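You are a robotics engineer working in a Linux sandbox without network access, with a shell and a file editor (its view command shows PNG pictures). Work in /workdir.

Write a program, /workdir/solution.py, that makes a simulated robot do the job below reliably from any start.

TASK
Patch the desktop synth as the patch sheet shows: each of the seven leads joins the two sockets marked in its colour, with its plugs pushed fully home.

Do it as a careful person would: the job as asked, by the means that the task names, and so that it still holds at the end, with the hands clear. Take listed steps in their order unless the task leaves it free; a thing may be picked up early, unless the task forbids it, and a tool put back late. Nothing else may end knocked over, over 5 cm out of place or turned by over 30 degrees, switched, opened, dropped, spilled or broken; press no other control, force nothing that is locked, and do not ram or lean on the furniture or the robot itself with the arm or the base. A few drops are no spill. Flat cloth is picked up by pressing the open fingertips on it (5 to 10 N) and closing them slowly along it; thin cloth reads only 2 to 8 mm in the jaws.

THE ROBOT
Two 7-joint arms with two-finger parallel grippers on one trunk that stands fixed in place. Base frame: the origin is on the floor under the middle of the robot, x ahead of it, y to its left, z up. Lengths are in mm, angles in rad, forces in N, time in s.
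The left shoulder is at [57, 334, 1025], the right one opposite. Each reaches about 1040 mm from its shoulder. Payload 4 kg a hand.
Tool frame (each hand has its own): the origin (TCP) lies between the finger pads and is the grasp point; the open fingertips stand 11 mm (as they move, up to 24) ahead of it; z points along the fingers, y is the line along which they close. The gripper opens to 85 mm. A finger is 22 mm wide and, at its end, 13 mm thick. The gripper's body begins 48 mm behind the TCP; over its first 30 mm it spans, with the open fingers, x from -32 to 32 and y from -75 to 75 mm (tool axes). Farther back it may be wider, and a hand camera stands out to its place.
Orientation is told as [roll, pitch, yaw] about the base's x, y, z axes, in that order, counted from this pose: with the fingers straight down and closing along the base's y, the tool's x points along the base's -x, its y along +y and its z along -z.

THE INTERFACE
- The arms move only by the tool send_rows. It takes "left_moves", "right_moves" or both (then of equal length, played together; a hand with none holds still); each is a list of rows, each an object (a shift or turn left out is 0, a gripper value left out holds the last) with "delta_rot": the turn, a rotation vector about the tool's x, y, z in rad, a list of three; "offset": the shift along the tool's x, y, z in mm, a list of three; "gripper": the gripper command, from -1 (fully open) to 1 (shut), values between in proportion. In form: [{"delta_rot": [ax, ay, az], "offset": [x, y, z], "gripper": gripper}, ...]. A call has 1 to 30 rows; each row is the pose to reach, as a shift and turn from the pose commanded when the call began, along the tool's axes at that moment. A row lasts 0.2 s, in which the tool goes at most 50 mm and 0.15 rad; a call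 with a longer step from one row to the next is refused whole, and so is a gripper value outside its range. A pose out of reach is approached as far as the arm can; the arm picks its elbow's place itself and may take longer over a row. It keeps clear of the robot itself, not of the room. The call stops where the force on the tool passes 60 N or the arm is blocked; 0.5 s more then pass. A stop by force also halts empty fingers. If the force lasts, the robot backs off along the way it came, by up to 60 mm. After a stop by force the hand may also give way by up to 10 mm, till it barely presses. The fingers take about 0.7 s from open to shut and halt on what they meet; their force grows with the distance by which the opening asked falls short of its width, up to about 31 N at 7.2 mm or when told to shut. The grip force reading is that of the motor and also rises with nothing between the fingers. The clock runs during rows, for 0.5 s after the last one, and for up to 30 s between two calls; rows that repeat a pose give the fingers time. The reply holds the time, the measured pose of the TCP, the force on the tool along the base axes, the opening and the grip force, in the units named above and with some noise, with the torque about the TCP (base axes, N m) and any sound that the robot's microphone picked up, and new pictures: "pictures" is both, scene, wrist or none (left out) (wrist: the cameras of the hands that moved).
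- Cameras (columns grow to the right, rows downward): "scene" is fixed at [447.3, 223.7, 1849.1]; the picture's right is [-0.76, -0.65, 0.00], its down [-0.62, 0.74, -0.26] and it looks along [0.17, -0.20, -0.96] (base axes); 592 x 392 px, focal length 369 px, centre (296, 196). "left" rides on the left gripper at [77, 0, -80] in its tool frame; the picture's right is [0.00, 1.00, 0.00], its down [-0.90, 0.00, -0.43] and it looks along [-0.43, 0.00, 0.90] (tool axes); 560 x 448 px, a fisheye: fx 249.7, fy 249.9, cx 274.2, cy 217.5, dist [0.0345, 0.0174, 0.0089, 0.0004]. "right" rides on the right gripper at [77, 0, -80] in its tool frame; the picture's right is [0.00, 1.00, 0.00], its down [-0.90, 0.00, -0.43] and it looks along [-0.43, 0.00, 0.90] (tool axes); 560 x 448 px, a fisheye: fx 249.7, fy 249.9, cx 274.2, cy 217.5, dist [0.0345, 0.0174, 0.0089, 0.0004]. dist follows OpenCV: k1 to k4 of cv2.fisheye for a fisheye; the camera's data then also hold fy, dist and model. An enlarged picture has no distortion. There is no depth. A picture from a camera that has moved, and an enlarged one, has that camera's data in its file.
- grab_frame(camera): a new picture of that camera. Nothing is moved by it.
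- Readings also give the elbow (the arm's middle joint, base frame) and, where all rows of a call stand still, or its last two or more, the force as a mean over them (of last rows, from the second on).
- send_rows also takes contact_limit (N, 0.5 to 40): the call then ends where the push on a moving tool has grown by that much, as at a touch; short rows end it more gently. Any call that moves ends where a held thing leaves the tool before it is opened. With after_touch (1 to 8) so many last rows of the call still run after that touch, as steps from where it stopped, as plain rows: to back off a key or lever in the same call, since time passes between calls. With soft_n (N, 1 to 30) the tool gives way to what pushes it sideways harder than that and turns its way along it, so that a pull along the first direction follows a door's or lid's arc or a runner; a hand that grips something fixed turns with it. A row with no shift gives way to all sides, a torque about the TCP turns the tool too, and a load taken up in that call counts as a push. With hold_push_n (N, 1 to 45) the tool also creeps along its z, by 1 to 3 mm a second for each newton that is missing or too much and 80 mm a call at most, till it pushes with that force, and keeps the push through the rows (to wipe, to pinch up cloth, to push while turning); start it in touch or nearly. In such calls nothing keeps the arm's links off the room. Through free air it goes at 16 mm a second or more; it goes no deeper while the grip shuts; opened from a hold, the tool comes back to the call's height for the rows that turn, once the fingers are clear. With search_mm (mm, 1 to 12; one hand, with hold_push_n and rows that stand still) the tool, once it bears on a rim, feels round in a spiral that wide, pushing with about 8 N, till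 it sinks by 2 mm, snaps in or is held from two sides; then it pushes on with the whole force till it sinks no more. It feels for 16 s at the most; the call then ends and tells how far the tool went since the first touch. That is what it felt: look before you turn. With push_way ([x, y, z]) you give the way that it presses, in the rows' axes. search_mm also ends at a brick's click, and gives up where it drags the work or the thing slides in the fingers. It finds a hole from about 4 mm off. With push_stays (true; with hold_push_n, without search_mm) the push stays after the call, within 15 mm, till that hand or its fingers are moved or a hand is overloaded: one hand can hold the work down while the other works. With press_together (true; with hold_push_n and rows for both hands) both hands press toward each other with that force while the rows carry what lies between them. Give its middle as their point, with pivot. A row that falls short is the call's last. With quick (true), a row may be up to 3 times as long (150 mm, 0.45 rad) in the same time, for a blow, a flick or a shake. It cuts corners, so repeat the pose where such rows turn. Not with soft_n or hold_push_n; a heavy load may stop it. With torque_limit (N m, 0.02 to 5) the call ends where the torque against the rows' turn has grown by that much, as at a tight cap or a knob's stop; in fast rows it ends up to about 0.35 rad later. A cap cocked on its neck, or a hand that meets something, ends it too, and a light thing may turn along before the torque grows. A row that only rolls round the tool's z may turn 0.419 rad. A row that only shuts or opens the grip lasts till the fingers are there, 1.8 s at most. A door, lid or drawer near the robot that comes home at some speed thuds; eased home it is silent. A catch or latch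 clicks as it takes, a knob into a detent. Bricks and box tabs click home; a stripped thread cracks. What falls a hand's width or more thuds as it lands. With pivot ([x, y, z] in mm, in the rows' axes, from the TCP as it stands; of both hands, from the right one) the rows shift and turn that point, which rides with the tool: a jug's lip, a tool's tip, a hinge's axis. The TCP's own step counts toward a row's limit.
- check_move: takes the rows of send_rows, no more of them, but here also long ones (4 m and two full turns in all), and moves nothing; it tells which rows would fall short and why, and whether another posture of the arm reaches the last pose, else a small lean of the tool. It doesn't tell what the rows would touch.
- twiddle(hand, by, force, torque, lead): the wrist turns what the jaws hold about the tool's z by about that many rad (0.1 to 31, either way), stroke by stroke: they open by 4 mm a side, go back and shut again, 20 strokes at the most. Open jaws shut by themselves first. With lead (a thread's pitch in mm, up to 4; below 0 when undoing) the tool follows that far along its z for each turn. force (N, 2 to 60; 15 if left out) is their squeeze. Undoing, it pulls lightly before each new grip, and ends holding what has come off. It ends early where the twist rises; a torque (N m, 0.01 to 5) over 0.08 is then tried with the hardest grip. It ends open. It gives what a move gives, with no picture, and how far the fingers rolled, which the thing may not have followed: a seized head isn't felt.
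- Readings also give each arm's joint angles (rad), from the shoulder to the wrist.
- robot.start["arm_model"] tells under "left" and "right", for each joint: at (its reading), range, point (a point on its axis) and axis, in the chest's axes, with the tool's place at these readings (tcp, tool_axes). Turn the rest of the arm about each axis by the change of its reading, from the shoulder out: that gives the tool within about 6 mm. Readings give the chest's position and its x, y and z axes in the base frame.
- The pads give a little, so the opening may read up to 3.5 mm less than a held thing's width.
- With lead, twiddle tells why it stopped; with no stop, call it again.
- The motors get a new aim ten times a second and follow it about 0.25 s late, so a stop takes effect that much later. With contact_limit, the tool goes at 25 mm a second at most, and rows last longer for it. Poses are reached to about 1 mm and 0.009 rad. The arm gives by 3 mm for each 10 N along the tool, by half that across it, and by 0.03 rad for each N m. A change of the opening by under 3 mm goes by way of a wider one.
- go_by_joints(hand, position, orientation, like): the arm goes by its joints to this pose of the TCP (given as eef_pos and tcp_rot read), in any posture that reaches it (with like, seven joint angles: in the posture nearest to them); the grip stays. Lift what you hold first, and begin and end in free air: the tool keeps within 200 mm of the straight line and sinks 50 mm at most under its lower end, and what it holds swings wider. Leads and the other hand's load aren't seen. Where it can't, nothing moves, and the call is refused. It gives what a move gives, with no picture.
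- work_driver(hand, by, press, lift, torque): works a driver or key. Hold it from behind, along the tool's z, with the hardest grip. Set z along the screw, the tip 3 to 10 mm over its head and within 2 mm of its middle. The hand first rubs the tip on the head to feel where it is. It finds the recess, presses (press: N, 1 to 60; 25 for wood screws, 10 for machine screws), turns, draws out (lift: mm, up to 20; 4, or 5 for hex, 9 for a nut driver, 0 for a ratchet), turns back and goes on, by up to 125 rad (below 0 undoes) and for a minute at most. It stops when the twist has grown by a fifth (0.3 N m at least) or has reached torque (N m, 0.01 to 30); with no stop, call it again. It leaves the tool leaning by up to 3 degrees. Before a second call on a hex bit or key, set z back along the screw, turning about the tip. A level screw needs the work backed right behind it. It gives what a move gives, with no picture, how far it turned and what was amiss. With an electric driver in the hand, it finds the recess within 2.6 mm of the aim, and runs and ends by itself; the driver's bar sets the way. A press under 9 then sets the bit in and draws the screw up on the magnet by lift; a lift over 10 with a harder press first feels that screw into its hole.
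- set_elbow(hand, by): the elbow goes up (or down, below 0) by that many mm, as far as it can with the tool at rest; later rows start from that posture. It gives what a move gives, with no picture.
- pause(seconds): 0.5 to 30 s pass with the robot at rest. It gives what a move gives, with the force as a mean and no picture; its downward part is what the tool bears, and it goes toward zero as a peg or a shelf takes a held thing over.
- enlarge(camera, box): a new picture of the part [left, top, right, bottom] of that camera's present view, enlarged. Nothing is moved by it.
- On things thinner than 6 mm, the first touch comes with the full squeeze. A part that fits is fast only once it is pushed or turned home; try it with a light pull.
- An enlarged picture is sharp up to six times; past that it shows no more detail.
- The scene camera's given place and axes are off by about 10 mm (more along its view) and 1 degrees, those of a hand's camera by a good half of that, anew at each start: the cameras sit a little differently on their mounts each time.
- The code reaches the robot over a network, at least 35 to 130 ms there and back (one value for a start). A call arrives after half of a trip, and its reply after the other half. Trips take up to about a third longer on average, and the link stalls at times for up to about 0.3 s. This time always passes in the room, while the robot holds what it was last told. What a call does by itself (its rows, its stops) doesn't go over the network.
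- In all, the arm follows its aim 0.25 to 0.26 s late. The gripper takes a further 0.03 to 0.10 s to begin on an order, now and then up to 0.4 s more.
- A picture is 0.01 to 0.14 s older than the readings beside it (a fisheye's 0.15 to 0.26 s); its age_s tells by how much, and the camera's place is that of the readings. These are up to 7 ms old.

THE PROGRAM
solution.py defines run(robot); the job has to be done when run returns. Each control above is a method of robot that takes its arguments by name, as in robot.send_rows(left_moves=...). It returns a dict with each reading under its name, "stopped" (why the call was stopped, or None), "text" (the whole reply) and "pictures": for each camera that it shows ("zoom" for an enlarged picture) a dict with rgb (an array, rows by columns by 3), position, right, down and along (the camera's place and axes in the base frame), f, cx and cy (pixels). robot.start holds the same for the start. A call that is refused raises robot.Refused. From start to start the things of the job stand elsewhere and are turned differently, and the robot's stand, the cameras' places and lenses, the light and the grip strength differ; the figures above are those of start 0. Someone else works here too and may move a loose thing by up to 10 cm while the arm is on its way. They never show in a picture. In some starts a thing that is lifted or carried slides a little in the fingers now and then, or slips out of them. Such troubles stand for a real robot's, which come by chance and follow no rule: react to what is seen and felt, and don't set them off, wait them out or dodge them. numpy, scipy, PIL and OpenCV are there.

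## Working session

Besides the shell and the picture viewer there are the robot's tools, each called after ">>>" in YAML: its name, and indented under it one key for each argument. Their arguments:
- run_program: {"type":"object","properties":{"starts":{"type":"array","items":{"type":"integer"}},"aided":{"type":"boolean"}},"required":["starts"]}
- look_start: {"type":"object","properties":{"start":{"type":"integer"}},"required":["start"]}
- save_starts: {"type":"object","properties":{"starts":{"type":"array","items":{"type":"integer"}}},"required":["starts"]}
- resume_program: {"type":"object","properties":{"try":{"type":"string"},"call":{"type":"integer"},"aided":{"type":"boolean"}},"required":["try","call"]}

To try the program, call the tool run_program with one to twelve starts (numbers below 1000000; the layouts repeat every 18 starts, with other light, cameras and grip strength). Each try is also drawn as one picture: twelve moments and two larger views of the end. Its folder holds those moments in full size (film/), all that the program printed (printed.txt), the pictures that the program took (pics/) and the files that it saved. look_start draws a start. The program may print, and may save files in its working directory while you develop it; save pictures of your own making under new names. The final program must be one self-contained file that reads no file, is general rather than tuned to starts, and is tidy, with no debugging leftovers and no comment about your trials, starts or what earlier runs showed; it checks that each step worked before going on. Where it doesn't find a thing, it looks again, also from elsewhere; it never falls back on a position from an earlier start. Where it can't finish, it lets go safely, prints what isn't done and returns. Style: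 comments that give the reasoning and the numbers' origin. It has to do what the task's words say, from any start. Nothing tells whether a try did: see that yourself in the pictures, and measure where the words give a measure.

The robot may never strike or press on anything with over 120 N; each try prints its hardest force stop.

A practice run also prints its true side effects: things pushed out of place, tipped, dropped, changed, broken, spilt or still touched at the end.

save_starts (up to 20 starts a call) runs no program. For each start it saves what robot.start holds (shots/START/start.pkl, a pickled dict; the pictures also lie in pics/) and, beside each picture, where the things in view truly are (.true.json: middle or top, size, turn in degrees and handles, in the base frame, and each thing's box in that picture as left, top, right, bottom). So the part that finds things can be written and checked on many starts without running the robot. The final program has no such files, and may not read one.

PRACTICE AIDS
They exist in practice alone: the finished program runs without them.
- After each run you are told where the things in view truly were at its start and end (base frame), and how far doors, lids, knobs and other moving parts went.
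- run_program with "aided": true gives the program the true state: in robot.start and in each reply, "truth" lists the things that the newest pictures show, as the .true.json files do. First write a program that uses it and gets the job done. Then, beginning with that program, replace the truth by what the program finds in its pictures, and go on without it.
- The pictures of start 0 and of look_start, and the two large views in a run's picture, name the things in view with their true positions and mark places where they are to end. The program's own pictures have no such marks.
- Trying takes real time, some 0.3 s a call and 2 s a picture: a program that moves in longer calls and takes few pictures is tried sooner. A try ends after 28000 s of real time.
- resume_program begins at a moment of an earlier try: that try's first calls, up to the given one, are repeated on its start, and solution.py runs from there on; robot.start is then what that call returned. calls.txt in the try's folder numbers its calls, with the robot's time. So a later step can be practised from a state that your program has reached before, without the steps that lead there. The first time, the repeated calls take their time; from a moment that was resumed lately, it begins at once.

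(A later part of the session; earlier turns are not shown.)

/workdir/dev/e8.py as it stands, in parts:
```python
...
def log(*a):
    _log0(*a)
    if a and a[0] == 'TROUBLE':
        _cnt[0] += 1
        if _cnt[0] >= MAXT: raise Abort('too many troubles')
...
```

```bash
cd /workdir; cat dev/p4_plug.py; cat dev/ed.py
```

```text
# --------------------------------------------------------------------------- colours

# Each colour as a line from pale (with a highlight on it) to deep, in log(R/G), log(G/B).
# The desk's wood is the reference that takes a camera's colour cast out.
WOOD = np.array([0.22, 0.26])
TINTS = {"red": ((0.55, 0.03), (1.4, 0.0)), "yellow": ((0.12, 0.70), (0.2, 2.2)),
         "white": ((0.02, 0.02), (-0.04, -0.08)), "green": ((-0.42, 0.34), (-1.2, 0.75)),
         "blue": ((-0.16, -0.38), (-0.7, -0.9)), "orange": ((0.47, 0.56), (0.68, 1.25)),
         "purple": ((0.25, -0.45), (0.65, -1.15)), "wood": ((0.17, 0.20), (0.30, 0.35))}
COLOURS = [name for name in TINTS if name != "wood"]


def chroma(rgb):
    logs = np.log(np.asarray(rgb, np.float32) + 6)
    return logs[..., :2] - logs[..., 1:]


def colour_cast(view, desk_points):
    tint = chroma(view.sample(view.rgb, desk_points))[view.sees(desk_points)]
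    return np.median(tint[tint.min(1) > 0.08], axis=0) - WOOD


def tint_gaps(tint):
    """Distance from each entry of TINTS, stacked along a new first axis."""
    gaps = []
    for pale, deep in np.float32(list(TINTS.values())):
        line = deep - pale
        share = np.clip((tint - pale) @ line / (line @ line), 0, 1)
        gaps.append(np.linalg.norm(tint - pale - share[..., None] * line, axis=-1))
    return np.array(gaps)


def colour_map(view, colour):
    """For each pixel, from 0 to 1: how surely it has this colour."""
    if not view.colours:
        smooth = cv2.GaussianBlur(view.rgb.astype(np.float32), (0, 0), 1.0)
        gaps = tint_gaps(chroma(smooth) - view.mount.cast.astype(np.float32))
        weights = np.exp((gaps.min(0) - gaps) / 0.04)
        view.colours = dict(zip(TINTS, weights / weights.sum(0)))
        # White is a grey that is brighter than the wood around it.
        grey = np.log(smooth.mean(-1) + 12)
        wood = view.colours["wood"] + 1e-4
        around = cv2.blur(grey * wood, (151, 151)) / cv2.blur(wood, (151, 151))
        view.colours["grey"] = view.colours["white"]
        view.colours["white"] = view.colours["grey"] * np.clip((grey - around + 0.2) / 0.3, 0, 1)
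    return view.colours[colour]


# --------------------------------------------------------------------------- plugs

# A plug along its axis, from the shoulder that meets the socket: the pin's tip, and where the
# metal collar, the barrel and the conical strain relief end.
TIP, COLLAR, BARREL, RELIEF = 30.0, -4.0, -36.0, -46.0
MIDDLE = (COLLAR + BARREL) / 2
PIN_RADIUS, BARREL_RADIUS = 3.1, 7.0


class Plug:
    def __init__(self, at, way, score=0.0):
        self.at, self.way, self.score = np.array(at, float), unit(way), score

    def point(self, s):
        return self.at + np.multiply.outer(s, self.way)

    def box(self, margin):
        return np.concatenate([corners(self.point(s), margin, margin, margin) for s in (TIP, RELIEF)])

    def moved(self, R, shift=0.0):
        return Plug(R @ self.at + shift, R @ self.way, self.score)

    def pointed(self, way):
        """The plug turned to this direction about the middle of its barrel."""
        return Plug(self.point(MIDDLE) - MIDDLE * unit(way), way, self.score)


def across(eye, at, way):
    """Unit vectors square to a plug: sideways in the picture, and toward the camera."""
    side = unit(np.cross(way, eye - at))
    return side, np.cross(side, way)


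def plug_pattern(colour):
    """Sample points (along, sideways, toward the camera) with weights: the barrel and the start
    of the cable have the colour; what lies beside them and ahead of the barrel has not."""
    rows = []
    for along, sideways, radius, weight in (
            (np.arange(-34, -5, 4.0), (-5.2, -2, 2, 5.2), BARREL_RADIUS, 0.8),
            ((-40, -44, -49, -54), (-1, 1), 2.5, 0.2),
            (np.arange(-34, -5, 4.0), (-9.5, 9.5), 0, -0.7),
            ((-43, -47, -51), (-6.5, 6.5), 0, -0.35),
            ((4, 8, 12, 18), (-6, 6), 0, -0.35),
            ((36, 39, 42) if colour == "white" else (-2, 8, 12), (-1.5, 1.5), 7 if colour != "white" else 0, -0.3)):
        cells = list(itertools.product(along, sideways))
        rows += [(s, t, np.sqrt(max(radius ** 2 - t * t, 0)) if s < 0 else 0, weight / len(cells))
                 for s, t in cells]
    return np.array(rows)[:, :3], np.array(rows)[:, 3]


def pattern_scores(view, colour, middles, ways):
    """How well plugs with these barrel middles and directions match, up to 1."""
    local, weights = plug_pattern(colour)
    local = local - [MIDDLE, 0, 0]
    axes = np.stack([ways, *across(view.at, middles, ways)], 1)
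    return view.sample(colour_map(view, colour), middles[:, None] + local @ axes) @ weights


def find_plugs(view, colour, origin, normal, ways, allowed=None, depths=(0.0,)):
    """Plugs of one colour, best first. Their barrels are looked for in the plane through `origin`
    (or `depths` off it), pointing one of the `ways`; `allowed` tells which places may hold one."""
    share = colour_map(view, colour)
    scale = view.f[0] / np.linalg.norm(origin - view.at)           # pixels to the mm
    thick = ndimage.distance_transform_edt(cv2.GaussianBlur(share, (0, 0), 0.8 * scale) > 0.45)
    rows, cols = np.nonzero(thick[::2, ::2] > 2.0 * scale)
    thick, rays = thick[2 * rows, 2 * cols], view.rays(2 * np.column_stack([cols, rows]))
    reach = (origin - view.at) @ normal / (rays @ normal)
    places, thick = view.at + rays * reach[:, None], thick * reach / view.f[0]
    keep = (reach > 0) & (thick > 3.4) & (thick < 13)             # wider than a cable, no broad thing
    if allowed is not None:
        keep &= allowed(places)
    places, thick, plugs = places[keep], thick[keep], []
    first, second = np.linalg.svd([normal])[2][1:]
    for _ in range(60):
        if not len(places):
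            break
        seed = places[abs(thick - BARREL_RADIUS).argmin()]
        far = np.linalg.norm(places - seed, axis=1) > 11
        places, thick = places[far], thick[far]
        middle, options = seed, np.array(ways)
        for step, shifts in ((4.0, depths), (1.6, (0.0,)), (0.7, (0.0,))):
            middles = np.array([middle + step * (a * first + b * second) + c * unit(middle - view.at)
                                for a in range(-2, 3) for b in range(-2, 3) for c in shifts])
            scores = pattern_scores(view, colour, np.repeat(middles, len(options), 0),
                                    np.tile(options, (len(middles), 1)))
            off_plane = np.repeat(abs((middles - origin) @ normal), len(options))
            i, j = divmod((scores - 0.001 * off_plane).argmax(), len(options))     # ties go to the plane
            middle, way = middles[i], options[j]
            options = np.array([turn(k * step * 0.015 * normal) @ way for k in range(-2, 3)])
            if scores.max() < 0.2:
                break
        plugs.append(Plug(middle - way * MIDDLE, way, scores.max()))
    best = []
    for plug in sorted(plugs, key=lambda plug: -plug.score):
        barrel = view.project(plug.point([-32, -20, -8]))[:, None]
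        if plug.score > 0.35 and all(np.linalg.norm(barrel - view.project(
                other.point(np.arange(RELIEF, 0, 4))), axis=-1).min() > 8 * scale for other in best):
            best.append(plug)
    return best


def plug_edges(eye, at, way):
    """A plug's edges as seen from `eye`: rows of points, and the direction across each edge."""
    side, toward = across(eye, at, way)
    sight, gap = unit(eye - at), (eye - at) @ toward
    steps, points, normals = np.linspace(0, 1, 7)[:, None], [], []
    for a, b, radius in ((-34, -27, BARREL_RADIUS), (-25, -18, BARREL_RADIUS), (-14, -11, BARREL_RADIUS),
                         (-10, -8, BARREL_RADIUS), (-7, -5, BARREL_RADIUS), (7, 16, PIN_RADIUS),
                         (17, 26, PIN_RADIUS), (-45, -41, 3.25 + 0.55 * steps)):
        lean = np.mean(radius) / max(gap, 20)
        for sign in (-1, 1):
            rim = radius * (sign * np.sqrt(1 - lean ** 2) * side + lean * toward)
            points.append(at + (a + (b - a) * steps) * way + rim)
            normals.append(sign * side)
    along = unit(way - sight * (sight @ way))
    # The barrel's end is told by its outline beside the relief: the far rim if seen from behind.
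    rear = np.sign((eye - at) @ way - BARREL) * toward
    for s, radius, depth, angles in (
            (COLLAR, BARREL_RADIUS, toward, (steps - 0.5) * 1.4),
            (BARREL, BARREL_RADIUS, rear, np.sign(steps - 0.45) * 0.8 + (steps - 0.5) * 0.3),
            (TIP - PIN_RADIUS, PIN_RADIUS, along, (steps - 0.5) * 1.4)):
        points.append(at + s * way + radius * (np.sin(angles) * side + np.cos(angles) * depth))
        normals.append(along)
    return np.array(points), np.array(normals)


def behind_fingers(eye, pose, points):
    """Which points the closed fingers of a hand at `pose` hide or shade, seen from `eye`."""
    p, R = pose
    eye, rays = (eye - p) @ R, (points - eye) @ R + 1e-9
    hidden = False
    for finger in ([[-12, 6.3, -60], [12, 21, 24]], [[-12, -21, -60], [12, -6.3, 24]]):
        shares = np.sort([(corner - eye) / rays for corner in finger], axis=0)
        hidden = hidden | (shares[0].max(-1) < np.minimum(shares[1].min(-1), 1))
    return hidden


def soften(misses):
    return np.sign(misses) * np.sqrt(np.log1p(misses ** 2))


def fit_plug(view, guess, prior, hidden=None):
    """Refine a plug's pose on its edges. `prior(at, way)` gives further misses, each divided by its
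    spread; `hidden(points)` tells what cannot be seen. The score is the share of the edges that fit."""
    first, second = np.linalg.svd([guess.way])[2][1:]
    image = view.rgb.astype(np.float32)

    def pose(x):
        return guess.at + x[:3], unit(guess.way + (x[3] * first + x[4] * second) / 30)

    def edge_misses(x):
        uv = view.project(plug_edges(view.at, *pose(x))[0]).mean(1)
        return np.sum(uv * direction, 1) - wanted

    x = np.zeros(5)
    for reach in (2.2, 1.2, 0.7, 0.5):
        offsets = np.arange(-2 * reach - 0.6, 2 * reach + 0.61, 0.1)
        points, normals = plug_edges(view.at, *pose(x))
        strips = points[:, :, None] + offsets[:, None] * normals[:, None, None]
        profile = view.sample(image, strips.reshape(-1, len(offsets), 3)).reshape(strips.shape).mean(1)
        slope = np.linalg.norm(ndimage.gaussian_filter1d(profile, 2.0, axis=1, order=1, mode="nearest"), axis=-1)
        peak = np.clip((slope * np.exp(-0.5 * (offsets / reach) ** 2)).argmax(1), 3, len(offsets) - 4)
        near = peak[:, None] + np.arange(-3, 4)
        power = np.take_along_axis(slope, near, 1)
        share = power - power.min(1, keepdims=True) + 1e-6
        middle = view.project(points).mean(1)
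        step = view.project(points + normals[:, None]).mean(1) - middle
        direction = step / np.sum(step ** 2, 1, keepdims=True)             # pixels to mm across the edge
        wanted = np.sum(middle * direction, 1) + np.sum(offsets[near] * share, 1) / share.sum(1)
        shown = view.sees(points).all(1) & (True if hidden is None else hidden(points).mean(1) < 0.2)
        weight = np.clip(power.max(1) / 4, 0, 1) * shown
        wide = max(1.5, 5 * reach - 2)     # an edge that is far off is another thing's and counts little
        x = least_squares(lambda x: np.r_[prior(*pose(x)), wide * soften(weight * edge_misses(x) / 0.1 / wide)], x).x
    return Plug(*pose(x), np.sum(np.sqrt(weight) * (abs(edge_misses(x)) < 0.24)) / max(shown.sum(), 7))


def white_way_round(view, plug):
    """A bright pin has the colour of a white cable, so only the edges tell which way such a plug lies."""
    def lying_flat(at, way):
        return np.array([at[2] - plug.at[2], way[2] / 0.02])

    turned = Plug(plug.point(BARREL), -plug.way, plug.score)
    return max(plug, turned, key=lambda guess: fit_plug(view, guess, lying_flat).score)


D = '/workdir/dev/'
def sub(f, a, b):
    s = open(D + f).read(); assert s.count(a) == 1, (f, a[:60], s.count(a)); open(D + f, 'w').write(s.replace(a, b))
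def between(f, a, b, new):
    """replace from the start of a up to (not including) b"""
    s = open(D + f).read(); assert s.count(a) == 1, (f, a[:60], s.count(a)); i = s.index(a); j = s.index(b, i + 1) if b else len(s)
    open(D + f, 'w').write(s[:i] + new + s[j:])
```

```bash
cd /workdir; python - <<'E'
import glob,re
for f in sorted(glob.glob('runs/02*_start*/log.txt')):
    lead=None
    for l in open(f):
        if l.startswith('LEAD'): lead=l.split()[1]
        m=re.match(r'  landing (\d+) (\[.*?\]) (\[.*?\]) (.*)',l)
        if m and (m.group(2)!=m.group(3) or float(m.group(4))>0.8): print(f.split('/')[1],lead,l.strip())
E
ls runs | tail -30
```

```text
020_start198 red landing 29 [-10.5, 1.1, 18.0] [-10.5, 1.1, 18.0] 0.88
020_start198 red landing 29 [-1.0, 10.5, 18.0] [-1.0, 10.5, 18.0] 2.37
020_start211 green landing 29 [5.1, -3.4, 18.0] [5.1, -3.4, 18.0] 0.86
020_start211 white landing 22 [4.9, 0.7, 18.0] [4.9, 0.7, 18.0] 3.32
022_start271 red landing 36 [0.0, 0.0, 18.0] [0.0, 0.0, 18.0] 1.01
022_start283 green landing 29 [5.1, -3.3, 18.0] [5.1, -3.3, 18.0] 0.97
022_start283 purple landing 29 [-3.7, 9.9, 18.0] [-3.7, 9.9, 18.0] 1.71
022_start283 purple landing 29 [-2.8, 10.2, 18.0] [-2.8, 10.2, 18.0] 2.28
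022_start283 purple landing 29 [36.6, -26.4, 18.0] [-10.4, 2.2, 18.0] 3.64
022_start283 purple landing 29 [-3.5, 10.0, 18.0] [-3.5, 10.0, 18.0] 1.81
022_start283 purple landing 29 [42.9, -14.1, 18.0] [-5.7, -2.2, 18.0] 4.44
022_start287 purple landing 29 [4.0, -4.6, 18.0] [4.0, -4.6, 18.0] 2.28
020_start205
020_start206
020_start207
020_start208
020_start209
020_start211
020_start219
021_start229
021_start237
021_start240
021_start241
021_start242
021_start244
021_start245
021_start247
021_start248
021_start250
021_start255
021_start265
022_start270
022_start271
022_start273
022_start274
022_start277
022_start278
022_start279
022_start282
022_start283
022_start285
022_start287
```

```bash
cd /workdir; grep -nE "^(LEAD|INJECT|TROUBLE|INSPECT|SYNTH|PRINT|LOST|STRETCH|END|SNAG)|heard: .*(pop|thud)" runs/022_start273/log.txt | cut -c1-230
```

```text
60:LEAD yellow {'left': 1, 'right': 11} t 87.4
218:LEAD green {'left': 10, 'right': 3} t 242.1
364:LEAD white {'left': 2, 'right': 12} t 396.7
447:TROUBLE white the left jaws closed to 7.2 mm, not on a barrel t 473.2
649:SNAG stopped in row 4 (left hand): the force on the tool changed 
653:SNAG stopped in row 3 (left hand): the force on the tool changed 
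657:SNAG stopped in row 2 (left hand): the force on the tool changed 
661:SNAG stopped in row 2 (left hand): the force on the tool changed 
664:SNAG stopped in row 24 (left hand): the force on the tool changed
668:SNAG stopped in row 18 (left hand): the force on the tool changed
674:TROUBLE white the white plug did not go into its socket t 676.4
677:SNAG stopped in row 2 (left hand): the force on the tool changed 
680:SNAG stopped in row 2 (left hand): the force on the tool changed 
683:SNAG stopped in row 2 (left hand): the force on the tool changed 
686:SNAG stopped in row 2 (left hand): the force on the tool changed 
689:SNAG stopped in row 16 (left hand): the force on the tool changed
692:SNAG stopped in row 7 (left hand): the force on the tool changed 
695:SNAG stopped in row 14 (left hand): the force on the tool changed
698:SNAG stopped in row 12 (left hand): the force on the tool changed
700:TROUBLE white stopped in row 12 (left hand): the force on the tool changed by as much as was asked; the commanded pose now l t 706.0
703:SNAG stopped in row 2 (left hand): the force on the tool changed 
706:SNAG stopped in row 2 (left hand): the force on the tool changed 
709:SNAG stopped in row 2 (left hand): the force on the tool changed 
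712:SNAG stopped in row 2 (left hand): the force on the tool changed 
715:SNAG stopped in row 16 (left hand): the force on the tool changed
718:SNAG stopped in row 8 (left hand): the force on the tool changed 
721:SNAG stopped in row 12 (left hand): the force on the tool changed
724:SNAG stopped in row 12 (left hand): the force on the tool changed
726:TROUBLE white stopped in row 12 (left hand): the force on the tool changed by as much as was asked; the commanded pose now l t 735.3
729:SNAG stopped in row 2 (left hand): the force on the tool changed 
732:SNAG stopped in row 2 (left hand): the force on the tool changed 
735:SNAG stopped in row 2 (left hand): the force on the tool changed 
738:SNAG stopped in row 2 (left hand): the force on the tool changed 
741:SNAG stopped in row 16 (left hand): the force on the tool changed
744:SNAG stopped in row 8 (left hand): the force on the tool changed 
747:SNAG stopped in row 13 (left hand): the force on the tool changed
750:SNAG stopped in row 11 (left hand): the force on the tool changed
752:TROUBLE white stopped in row 11 (left hand): the force on the tool changed by as much as was asked; the commanded pose now l t 765.0
755:SNAG stopped in row 2 (left hand): the force on the tool changed 
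758:SNAG stopped in row 2 (left hand): the force on the tool changed 
761:SNAG stopped in row 2 (left hand): the force on the tool changed 
764:SNAG stopped in row 2 (left hand): the force on the tool changed 
767:SNAG stopped in row 16 (left hand): the force on the tool changed
770:SNAG stopped in row 7 (left hand): the force on the tool changed 
773:SNAG stopped in row 12 (left hand): the force on the tool changed
776:SNAG stopped in row 11 (left hand): the force on the tool changed
778:TROUBLE white stopped in row 11 (left hand): the force on the tool changed by as much as was asked; the commanded pose now l t 793.4
781:SNAG stopped in row 2 (left hand): the force on the tool changed 
784:SNAG stopped in row 2 (left hand): the force on the tool changed 
787:SNAG stopped in row 2 (left hand): the force on the tool changed 
790:SNAG stopped in row 2 (left hand): the force on the tool changed 
793:SNAG stopped in row 16 (left hand): the force on the tool changed
796:SNAG stopped in row 7 (left hand): the force on the tool changed 
799:SNAG stopped in row 13 (left hand): the force on the tool changed
802:SNAG stopped in row 11 (left hand): the force on the tool changed
804:TROUBLE white stopped in row 11 (left hand): the force on the tool changed by as much as was asked; the commanded pose now l t 822.4
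807:SNAG stopped in row 2 (left hand): the force on the tool changed 
810:SNAG stopped in row 2 (left hand): the force on the tool changed 
813:SNAG stopped in row 2 (left hand): the force on the tool changed 
816:SNAG stopped in row 2 (left hand): the force on the tool changed 
819:SNAG stopped in row 15 (left hand): the force on the tool changed
822:SNAG stopped in row 7 (left hand): the force on the tool changed 
824:#423 send_rows t=848.4 {'contact_limit': 9} | l [672.9, 35.8, 1002.3] F[0.2, 0.2, -0.7] w13.6 q[0.5, 0.52, 0.28, 1.62, -1.04, 0.49, -1.91] e[250, 233, 1389] | r [666.2, -95.3, 997.6] F[0.4, -0.4, -0.6] w14.3 q[0.39, 0.51, 0.26
951:LEAD purple {'left': 13, 'right': 7} t 968.8
1093:LEAD red {'left': 0, 'right': 9} t 1112.2
1170:INJECT synth left
1177:SYNTH MOVED
1178:TROUBLE red the synth has moved t 1199.8
1246:LEAD orange {'left': 6, 'right': 15} t 1275.8
1401:LEAD blue {'left': 5, 'right': 14} t 1433.1
1644:INSPECT doubts {1} proud [1, 1, 1] set() gone [] {'snap': 14, 'pop': 1}
1645:LEAD yellow {'left': 1, 'right': 11} t 1664.0
1706:INSPECT doubts set() proud [] set() gone [] {'snap': 15, 'pop': 1}
1708:PRINT All seven leads are patched.
1709:END set() [] REAL 4047 sim 1741.6
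```

```bash
cd /workdir; sed -n '364,680p' runs/022_start273/log.txt | grep -vE "^   (cand|heading|grasp|swivel)|enlarge|pause" | cut -c1-260 | sed -e 's/ q\[[^]]*\] e\[[^]]*\]//g' | sed -n '1,200p' | cut -c1-200 | tail -130
```

```text
#206 send_rows t=414.9  | r [625.5, -322.0, 786.5] F[0.7, -0.1, 0.3] w32.5
#207 send_rows t=416.5 {'contact_limit': 8} | r [624.5, -322.7, 765.2] F[-0.7, 1.2, 0.2] w32.5
#208 send_rows t=417.5  | r [624.5, -322.4, 765.0] F[-0.5, -0.3, 1.0] w13.4
#209 send_rows t=422.9 {'contact_limit': 5} | r [626.2, -321.5, 886.0] F[-0.6, 0.5, 0.3] w13.4
#210 send_rows t=427.1  | r [592.7, -356.4, 1089.7] F[-1.5, 0.5, -0.9] w13.4
#211 send_rows t=430.5  | r [581.1, -85.1, 1159.7] F[-0.4, 0.8, 0.5] w13.4
#212 send_rows t=431.9  | l [480.1, 242.5, 1060.0] F[0.3, -0.4, -0.5] w84.7
#213 go_by_joints t=435.6  | l [672.4, 118.8, 1112.8] F[0.0, -0.3, 0.1] w84.7
#216 go_by_joints t=442.4  | l [672.2, 118.6, 1202.3] F[0.8, -0.4, -1.1] w84.7
  hanging left [624.6, 8.2, 1049.0] [0.11, -0.14, -0.984] 0.82 1.29 T[627, 0, 1025]/7 T[583, -79, 1145]/64
  hanging left [625.0, 2.3, 1043.8] [0.116, -0.079, -0.99] 0.83 1.31 T[627, 0, 1025]/7 T[583, -79, 1145]/64
#221 send_rows t=449.6  | l [572.4, 73.9, 1140.8] F[0.5, 0.4, 1.0] w56.2
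  hanging left [624.0, 1.9, 1044.0] [0.114, -0.063, -0.991] 0.95 1.31 T[627, 0, 1025]/7 T[583, -79, 1145]/64
  stereo 1.0 0.44
#223 send_rows t=454.2  | l [619.4, 10.4, 1053.8] F[0.8, 0.0, 0.7] w56.2
  moved [0.0, 0.0, 0.0] bow 0.12
#227 send_rows t=470.5  | l [619.3, 10.4, 1054.1] F[0.0, -0.2, -0.3] w7.2
#228 send_rows t=471.6  | l [619.3, 10.4, 1054.1] F[-0.4, -0.5, 0.0] w56.1
#229 send_rows t=473.2  | l [587.8, 52.9, 1103.0] F[-0.2, 0.1, 0.7] w56.1
TROUBLE white the left jaws closed to 7.2 mm, not on a barrel t 473.2
#231 send_rows t=476.0  | l [588.0, 52.5, 1102.4] F[-0.5, 0.0, 0.2] w85.1
#232 go_by_joints t=478.6  | l [672.0, 118.7, 1202.4] F[0.3, -0.9, -0.3] w85.1
  hanging left [620.5, 5.1, 1027.1] [0.074, -0.108, -0.991] 0.77 1.24 T[622, -2, 1003]/5 T[583, -79, 1145]/64
  hanging left [620.7, -0.7, 1021.5] [0.081, -0.063, -0.995] 0.84 1.31 T[622, -2, 1003]/5 T[583, -79, 1145]/64
#237 send_rows t=485.9  | l [568.5, 71.4, 1119.2] F[-0.1, -0.4, 0.1] w56.1
  hanging left [618.8, 1.4, 1022.3] [0.058, -0.008, -0.998] 0.89 1.25 T[622, -2, 1003]/5 T[583, -79, 1145]/64
  stereo 1.8 0.46
#239 send_rows t=489.0  | l [589.3, 83.4, 1117.4] F[-0.3, -0.4, -0.7] w56.1
#240 send_rows t=491.5  | l [616.5, 7.7, 1031.6] F[-0.3, 0.0, 0.1] w56.1
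  hanging left [625.5, -13.2, 1011.2] [0.066, -0.011, -0.998] 0.93 0.93 T[626, -9, 991]/4 T[583, -79, 1145]/65
  hanging left [623.8, -11.3, 1007.2] [0.062, -0.01, -0.998] 0.95 1.04 T[625, -12, 988]/4 T[583, -79, 1145]/65
  hanging left [623.5, -10.8, 1006.3] [0.06, -0.01, -0.998] 0.94 1.06 T[625, -12, 987]/4 T[583, -79, 1145]/65
  moved [8.3, -0.6, -14.2] bow 0.03
#246 send_rows t=516.8  | l [617.0, 8.0, 1018.4] F[0.6, 0.2, 0.5] w56.1
  moved [0.0, 0.0, 0.0] bow 0.03
#250 send_rows t=533.0  | l [617.3, 7.9, 1017.8] F[0.6, -0.1, 0.3] w13.9
#251 send_rows t=536.1 {'contact_limit': 6} | l [600.4, 11.5, 960.7] F[0.1, -0.5, 0.8] w13.9
#252 send_rows t=544.8 {'contact_limit': 8} | l [583.2, 77.3, 1142.3] F[0.4, 0.4, -0.7] w13.9 | r [590.4, -20.8, 970.5] F[0.1, -0.1, -0.1] w13.4 q[0.9, 0.6, 0.86, 1.68, -1.2, 0.92, -1.66] e[215, -1
#253 send_rows t=546.1  | r [590.1, -21.6, 970.3] F[-0.8, -0.3, 0.1] w85.0
#254 send_rows t=547.7  | r [572.4, -50.1, 1020.3] F[0.4, -0.6, 0.3] w85.0
#255 go_by_joints t=550.5  | r [672.2, -118.1, 1202.4] F[-0.2, -0.2, -0.4] w85.0
  hanging right [617.5, 17.5, 971.7] [0.023, 0.085, -0.996] 0.82 1.26 T[585, 77, 1101]/23 T[618, 23, 946]/2
  hanging right [615.7, 18.8, 966.9] [0.01, 0.042, -0.999] 0.94 1.39 T[585, 77, 1101]/23 T[615, 21, 946]/1
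  hanging right [615.8, 18.5, 967.3] [0.009, 0.043, -0.999] 0.93 1.39 T[585, 77, 1101]/23 T[615, 21, 946]/1
#262 send_rows t=559.5  | r [561.0, -54.2, 1062.9] F[-0.7, 0.3, -0.5] w56.2
  hanging right [616.6, 21.7, 963.4] [0.008, 0.016, -1.0] 0.98 1.48 T[585, 77, 1101]/23 T[615, 21, 946]/1
  stereo 0.7 -0.51
#264 send_rows t=562.9  | r [584.7, -63.9, 1058.4] F[0.7, 0.2, -0.8] w56.2
#265 send_rows t=565.3  | r [612.8, 12.5, 974.7] F[0.1, 0.1, -1.1] w56.2
  hanging right [615.2, 18.6, 965.1] [0.001, 0.008, -1.0] 0.86 1.07 T[585, 77, 1101]/23 T[615, 21, 946]/1
  hanging right [615.6, 19.7, 965.2] [0.005, 0.018, -1.0] 0.92 1.08 T[585, 77, 1101]/23 T[615, 21, 946]/1
  moved [-3.2, -0.1, 1.2] bow 0.02
#269 send_rows t=581.1  | r [612.8, 12.5, 974.8] F[0.6, 0.6, -0.2] w14.3
#270 send_rows t=583.4  | l [595.7, 26.8, 974.9] F[0.4, 0.3, -0.2] w13.9 | r [602.4, -110.2, 973.5] F[-0.5, -0.6, 0.0] w14.3
#271 go_by_joints t=585.6  | l [595.5, 27.2, 974.5] F[0.9, 0.0, 0.4] w13.9
#272 send_rows t=591.5 {'contact_limit': 5} | l [724.0, 12.1, 944.5] F[-0.2, -0.1, -0.3] w13.9 | r [708.2, -119.2, 944.4] F[0.1, 0.1, 0.5] w14.3 q[0.27, 0.65, 0.19, 1.51, -0.93, 0.63, -1.83] e[306,
  rings [[-0.247, 1.061], [-0.031, 1.238], [0.2, 1.6]] [0.869, 0.803, 0.82, 0.863, 0.0]
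  in hand left [20.9, 0.0, 35.0] 44 -> [([0.307, 0.025, 0.724], 0.49), ([-7.4, -2.9, 1.6], 0.64)] T[738, 1, 907]/3 T[714, -113, 915]/0
#274 send_rows t=595.7 {'contact_limit': 8} | l [722.7, 13.0, 872.8] F[1.3, -0.5, 0.4] w13.9
#275 send_rows t=596.5  | l [723.1, 13.5, 870.0] F[0.9, 1.3, 1.4] w13.9
#276 send_rows t=598.0 {'contact_limit': 7} | l [723.0, 12.6, 869.9] F[1.0, 0.8, 1.6] w13.9 stopped in row 5 (left hand): the force on the tool changed by as much as was asked; the commanded pose n
  entered -1 0 [-0.0, -0.4, 35.4] [1.0, 0.8, 1.6]
#277 send_rows t=598.8  | l [721.2, 13.0, 870.0] F[1.2, 0.4, 1.9] w13.9
#278 send_rows t=599.6  | l [719.6, 15.2, 869.9] F[0.4, -0.9, 1.7] w13.9
#279 send_rows t=601.2 {'contact_limit': 7} | l [720.4, 16.2, 869.7] F[0.2, -1.3, 1.9] w13.7 stopped in row 5 (left hand): the force on the tool changed by as much as was asked; the commanded pose
  entered -4 0 [-2.4, 2.8, 35.3] [0.2, -1.3, 1.9]
#280 send_rows t=602.0  | l [719.5, 15.9, 870.1] F[0.1, -1.2, -0.4] w13.7
#281 send_rows t=602.7  | l [724.1, 11.0, 869.9] F[-0.4, 1.6, 3.1] w14.1
#282 send_rows t=604.4 {'contact_limit': 7} | l [724.7, 10.6, 869.6] F[0.6, -0.7, 2.6] w13.6 stopped in row 5 (left hand): the force on the tool changed by as much as was asked; the commanded pose
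  entered 2.5 0 [2.0, -2.7, 35.2] [0.6, -0.7, 2.6]
#283 send_rows t=605.1  | l [724.2, 10.9, 869.7] F[0.1, -1.0, 1.5] w13.6
#284 send_rows t=605.9  | l [718.2, 19.0, 869.3] F[0.1, -0.9, 1.6] w13.6
#285 send_rows t=606.7  | l [717.4, 18.0, 869.3] F[0.9, 0.8, 1.9] w13.6
#286 send_rows t=608.2 {'contact_limit': 7} | l [717.5, 17.1, 869.1] F[-0.1, 0.6, 0.8] w13.6 stopped in row 5 (left hand): the force on the tool changed by as much as was asked; the commanded pose 
  entered -7 0 [-5.1, 4.0, 34.6] [-0.1, 0.6, 0.8]
#287 send_rows t=609.0  | l [717.1, 17.8, 869.2] F[0.2, -0.4, 0.4] w13.6
#288 send_rows t=610.0  | l [726.4, 10.3, 869.4] F[0.3, 0.2, 0.6] w13.6
#289 send_rows t=610.7  | l [727.5, 10.3, 869.3] F[0.3, 0.5, 0.5] w13.6
#290 send_rows t=612.4 {'contact_limit': 7} | l [728.0, 9.1, 869.3] F[0.5, 1.4, 1.6] w13.6 stopped in row 5 (left hand): the force on the tool changed by as much as was asked; the commanded pose no
  entered 5.5 0 [5.4, -4.3, 34.9] [0.5, 1.4, 1.6]
#291 send_rows t=613.2  | l [727.8, 10.3, 869.5] F[-0.3, 0.1, 0.3] w13.6
#292 send_rows t=614.0  | l [723.5, 15.5, 869.9] F[0.5, 0.2, -0.6] w13.6
#293 send_rows t=615.4 {'contact_limit': 7} | l [724.2, 15.4, 869.3] F[0.3, -1.2, 0.9] w13.6 stopped in row 4 (left hand): the force on the tool changed by as much as was asked; the commanded pose n
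  entered -1 3 [1.7, 2.0, 34.9] [0.3, -1.2, 0.9]
#294 send_rows t=616.2  | l [724.2, 16.7, 869.5] F[-0.6, 0.2, 1.1] w13.6
#295 send_rows t=617.0  | l [719.5, 10.6, 869.7] F[0.4, 0.3, 0.6] w13.6
#296 send_rows t=617.7  | l [720.5, 11.5, 870.0] F[0.6, -0.7, 0.4] w13.6
#297 send_rows t=619.3 {'contact_limit': 7} | l [720.8, 11.8, 869.0] F[0.6, -0.9, 1.7] w13.6 stopped in row 5 (left hand): the force on the tool changed by as much as was asked; the commanded pose
  entered -1 -3 [-2.1, -1.4, 34.5] [0.6, -0.9, 1.7]
#298 send_rows t=620.0  | l [719.9, 11.4, 869.4] F[0.4, -0.3, 0.3] w13.6
#299 send_rows t=620.8  | l [715.3, 19.2, 869.5] F[0.3, 0.4, 0.6] w13.6
#300 send_rows t=622.4 {'contact_limit': 7} | l [715.4, 19.3, 869.1] F[-0.3, 0.1, 1.6] w13.6 stopped in row 5 (left hand): the force on the tool changed by as much as was asked; the commanded pose
  entered -10 0 [-7.2, 6.3, 34.6] [-0.3, 0.1, 1.6]
#301 send_rows t=623.2  | l [715.4, 20.1, 869.2] F[0.5, 0.1, 0.3] w13.6
#302 send_rows t=624.2  | l [728.2, 7.0, 869.3] F[-1.3, 1.0, 2.3] w13.6
#303 send_rows t=625.2  | l [729.3, 7.8, 869.2] F[-1.2, 0.4, 1.0] w13.6
#304 send_rows t=626.9 {'contact_limit': 7} | l [730.4, 7.3, 869.0] F[-1.0, -0.6, 0.2] w13.6 stopped in row 6 (left hand): the force on the tool changed by as much as was asked; the commanded pose 
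  entered 8.5 0 [7.6, -6.1, 34.5] [-1.0, -0.6, 0.2]
#305 send_rows t=627.7  | l [728.6, 8.0, 868.9] F[0.4, 0.8, -0.6] w13.6
#306 send_rows t=631.0 {'contact_limit': 5} | l [723.9, 10.1, 925.4] F[0.0, 0.1, -3.4] w13.6 stopped in row 4 (left hand): the force on the tool changed by as much as was asked; the commanded pose 
SNAG stopped in row 4 (left hand): the force on the tool changed 
#307 send_rows t=633.2  | l [730.1, 9.4, 869.0] F[0.3, 1.4, 2.2] w13.6
#308 send_rows t=634.8 {'contact_limit': 5} | l [727.0, 6.8, 892.3] F[0.1, -0.1, -0.2] w13.6
#309 send_rows t=637.3 {'contact_limit': 5} | l [723.8, 10.4, 926.7] F[-1.4, 0.9, -3.4] w13.6 stopped in row 3 (left hand): the force on the tool changed by as much as was asked; the commanded pos
SNAG stopped in row 3 (left hand): the force on the tool changed 
#310 send_rows t=639.5  | l [730.4, 9.2, 870.8] F[-0.3, 0.4, 0.3] w13.6
#311 send_rows t=642.0 {'contact_limit': 5} | l [726.1, 34.1, 913.4] F[0.1, -1.1, 0.2] w13.6
#312 send_rows t=643.8 {'contact_limit': 5} | l [724.3, 24.3, 927.0] F[-0.9, 0.2, -4.5] w13.6 stopped in row 2 (left hand): the force on the tool changed by as much as was asked; the commanded pose 
SNAG stopped in row 2 (left hand): the force on the tool changed 
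#313 send_rows t=646.0  | l [729.3, 7.8, 871.3] F[1.3, 0.1, 1.4] w13.6
#314 send_rows t=648.5 {'contact_limit': 5} | l [725.4, -14.9, 913.4] F[-0.2, 1.4, -1.3] w13.6
#315 send_rows t=650.5 {'contact_limit': 5} | l [723.8, 2.0, 927.7] F[-1.0, 1.0, -2.9] w13.6 stopped in row 2 (left hand): the force on the tool changed by as much as was asked; the commanded pose 
SNAG stopped in row 2 (left hand): the force on the tool changed 
#316 send_rows t=652.7  | l [728.6, 8.7, 870.5] F[0.6, 0.5, 1.5] w13.6
#317 send_rows t=658.1 {'contact_limit': 9} | l [722.0, 10.6, 934.6] F[-1.0, 2.1, -6.4] w13.6 stopped in row 24 (left hand): the force on the tool changed by as much as was asked; the commanded pos
SNAG stopped in row 24 (left hand): the force on the tool changed
#318 send_rows t=660.5  | l [730.9, 7.6, 871.5] F[1.1, -0.2, 0.2] w13.6
#319 send_rows t=662.6 {'contact_limit': 9} | l [728.0, 8.1, 893.3] F[-1.2, 0.2, -1.0] w13.6
#320 send_rows t=666.8 {'contact_limit': 9} | l [721.5, 12.5, 935.8] F[-1.3, 0.8, -4.8] w13.6 stopped in row 18 (left hand): the force on the tool changed by as much as was asked; the commanded po
SNAG stopped in row 18 (left hand): the force on the tool changed
#321 send_rows t=669.2  | l [728.8, 8.5, 871.1] F[0.0, 0.5, 0.9] w13.6
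#322 send_rows t=673.2 {'contact_limit': 9} | l [726.4, 33.9, 913.4] F[-0.6, -0.7, -1.5] w13.6
#323 send_rows t=676.4 {'contact_limit': 9} | l [722.4, 13.3, 939.6] F[-1.8, 1.7, -7.9] w13.6
  synth check left 0.55 5 [0.601, 0.217, 0.0, 0.0] 0.7
TROUBLE white the white plug did not go into its socket t 676.4
#326 send_rows t=680.2 {'contact_limit': 5} | l [708.2, 14.8, 946.3] F[-0.8, 1.5, -6.8] w13.6 | r [696.4, -118.9, 955.9] F[-0.5, -0.5, -0.3] w14.3 q[0.27, 0.61, 0.2, 1.54, -0.92, 0.64, -1.83] e[296
SNAG stopped in row 2 (left hand): the force on the tool changed 
#327 send_rows t=681.4  | l [721.7, 12.2, 941.8] F[-1.5, 1.4, -5.1] w13.6 | r [709.2, -119.4, 944.1] F[0.5, -0.6, 0.5] w14.3
#328 send_rows t=682.7 {'contact_limit': 5} | l [721.9, 14.6, 943.4] F[-1.3, 1.2, -5.7] w13.6 | r [709.1, -120.1, 953.3] F[-0.4, 0.4, 0.1] w14.3 q[0.27, 0.64, 0.21, 1.49, -0.91, 0.65, -1.85] e[302
SNAG stopped in row 2 (left hand): the force on the tool changed 
```

```bash
cd /workdir; cat dev/t29.py; cat dev/e11.py; cat dev/tl.py | head -40
```

```text
import sys,json,cv2,os; sys.path.insert(0,'/workdir'); os.chdir('/tmp')
import solution as S
from solution import *
from PIL import Image
def load(f):
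    d=json.load(open(f[:-4]+'.json')); d['rgb']=np.array(Image.open(f).convert('RGB')); return d
b=Handler.__new__(Handler); b.room=Room(); b.room.synth=np.array([700,2000,795,0.]); b.room.walls=[-900,3000]
out=[]
for f,c,tr in [('019_start184/pics/794','orange',0),('019_start184/pics/797','orange',0),('019_start189/pics/1389','purple',0),('019_start189/pics/1392','purple',0),('018_start183/pics/076','white',0),('018_start193/pics/215','green',0)]:
    v=View(load('/workdir/runs/'+f+'_zoom.png'),Mount()); im=v.rgb.copy()
    for plug in b.plugs_on_desk(v,c,0.45):
        cost,op,e,p=b.landing(v,plug,tr); print(f,c,round(float(plug.score),2),round(float(cost),2),op,(e-plug.point(MIDDLE)).round(1),(p-plug.point(MIDDLE)).round(1))
        side=np.cross(UP,plug.way)
        for q,col in ((p,(255,0,0)),(e,(0,255,0))):
          q=np.r_[q[:2],745]
          for sg in (1,-1):
            pts=np.array([q+a*plug.way+sg*t*side for a,t in ((-11,op/2),(11,op/2),(11,op/2+13),(-11,op/2+13))])
            cv2.polylines(im,[v.project(pts).astype(np.int32)],True,col,1)
    out.append(cv2.resize(im,(450,450)))
cv2.imwrite('/workdir/v/a.png',np.vstack([np.hstack(out[:3]),np.hstack(out[3:])])[...,::-1])
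class Abort(Exception): pass
_log0 = log; _cnt = [0]
def log(*a):
    _log0(*a)
    if a and a[0] == 'TROUBLE':
        _cnt[0] += 1
        if _cnt[0] >= 7: raise Abort('too many troubles')
_take = Patcher.take; _watch = Patcher.watch_hanging
def pics(self, tag, hs=HANDS):
    log('PICS', tag)
    for h in hs: self.robot.grab_frame(camera=h)
    log('  T', truth(self, self.colour))
def watch(self, h, colour, lean, attempt):
    try: return _watch(self, h, colour, lean, attempt)
    finally: pics(self, 'watch', [h])
def take(self, h, colour, lean, heading, plug, plane):
    _take(self, h, colour, lean, heading, plug, plane)
    high = self.plug_in_hand(h).at[2] - self.room.desk - HANG_HEIGHT
    log('TAKEN high', round(high))
    if high > 35:
        pics(self, 'taken')
        p, R = self.poses[h]
        goal = p + self.in_lane(0, HANG_HEIGHT + 8) - self.plug_in_hand(h).at
        for limit in (3, 6, 10, 15):
            r = self.shift(h, goal, contact_limit=limit)
            log('STRETCH', limit, P3(self.poses[h][0] - goal), P3(self.force(h)), P3(self.force(OTHER[h])), (r['stopped'] or '')[:50])
            pics(self, 'stretch')
            if not r['stopped']: break
            self.shift(h, self.poses[h][0] + 12 * UP)
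Patcher.take = take; Patcher.watch_hanging = watch
def run(robot):
    spy = Spy(robot); b = Patcher(spy)
    white = [t['centre'] for t in robot.start['truth'] if t['name'] == 'white synth lead'][0]
    colours = ['white'] if abs(white[1] + 326) < 8 else ['white', 'green'] if abs(white[1] + 353) < 8 else ['yellow', 'green']
    try:
        b.survey(); log('ORDER', b.lead_order())
        for c in colours: b.patch_lead(c)
    except Abort: pass
    except Exception: log(_tb.format_exc())
    _pk.dump(spy.calls, open('calls.pkl', 'wb'))
    print(b.seated, _cnt)
import json,pickle,sys,glob,time,os
for f in ('p1_base','p2_arm','p3_view','p4_plug','p4b_sheet'):
    if os.path.exists(f'/workdir/dev/{f}.py'): exec(open(f'/workdir/dev/{f}.py').read())
np.set_printoptions(suppress=True,linewidth=200,precision=2)
def load(path,err=None,cast=None):
    d=json.load(open(path+'.json')); d['rgb']=cv2.imread(path+'.png')[...,::-1].copy(); m=Mount()
    if err is not None: m.error=np.array(err)
    if cast is not None: m.cast=np.array(cast)
    return View(d,m)
def show(name,im): cv2.imwrite(f'/workdir/v/{name}.png',np.clip(im,0,255).astype(np.uint8)[...,::-1] if im.ndim==3 else np.clip(im,0,255).astype(np.uint8))
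def tri(vs,uvs):
    rs=[(v.at,v.rays(uv)) for v,uv in zip(vs,uvs)]
    M=sum(np.eye(3)-np.outer(d,d) for o,d in rs); b=sum((np.eye(3)-np.outer(d,d))@o for o,d in rs); return np.linalg.solve(M,b)
def draw(view,plugs,sc=1,label=True):
    im=cv2.resize(view.rgb,None,fx=sc,fy=sc,interpolation=cv2.INTER_CUBIC); im=(255*(im/255.)**.8).astype(np.uint8)
    for p in plugs:
        pts,_=plug_edges(view.at,p.at,p.way)
        for u in ((view.project(pts.reshape(-1,3))+.5)*sc-.5)[::1 if sc>1 else 2]:
            if 0<=u[0]<im.shape[1]-1 and 0<=u[1]<im.shape[0]-1: im[int(round(u[1])),int(round(u[0]))]=(0,255,255)
        u=(view.project(p.point(TIP))*sc).astype(int)
        if label: cv2.putText(im,'%.2f'%p.score,(int(u[0])-15,int(u[1])-3),0,.45,(255,255,255),1)
    return im
```

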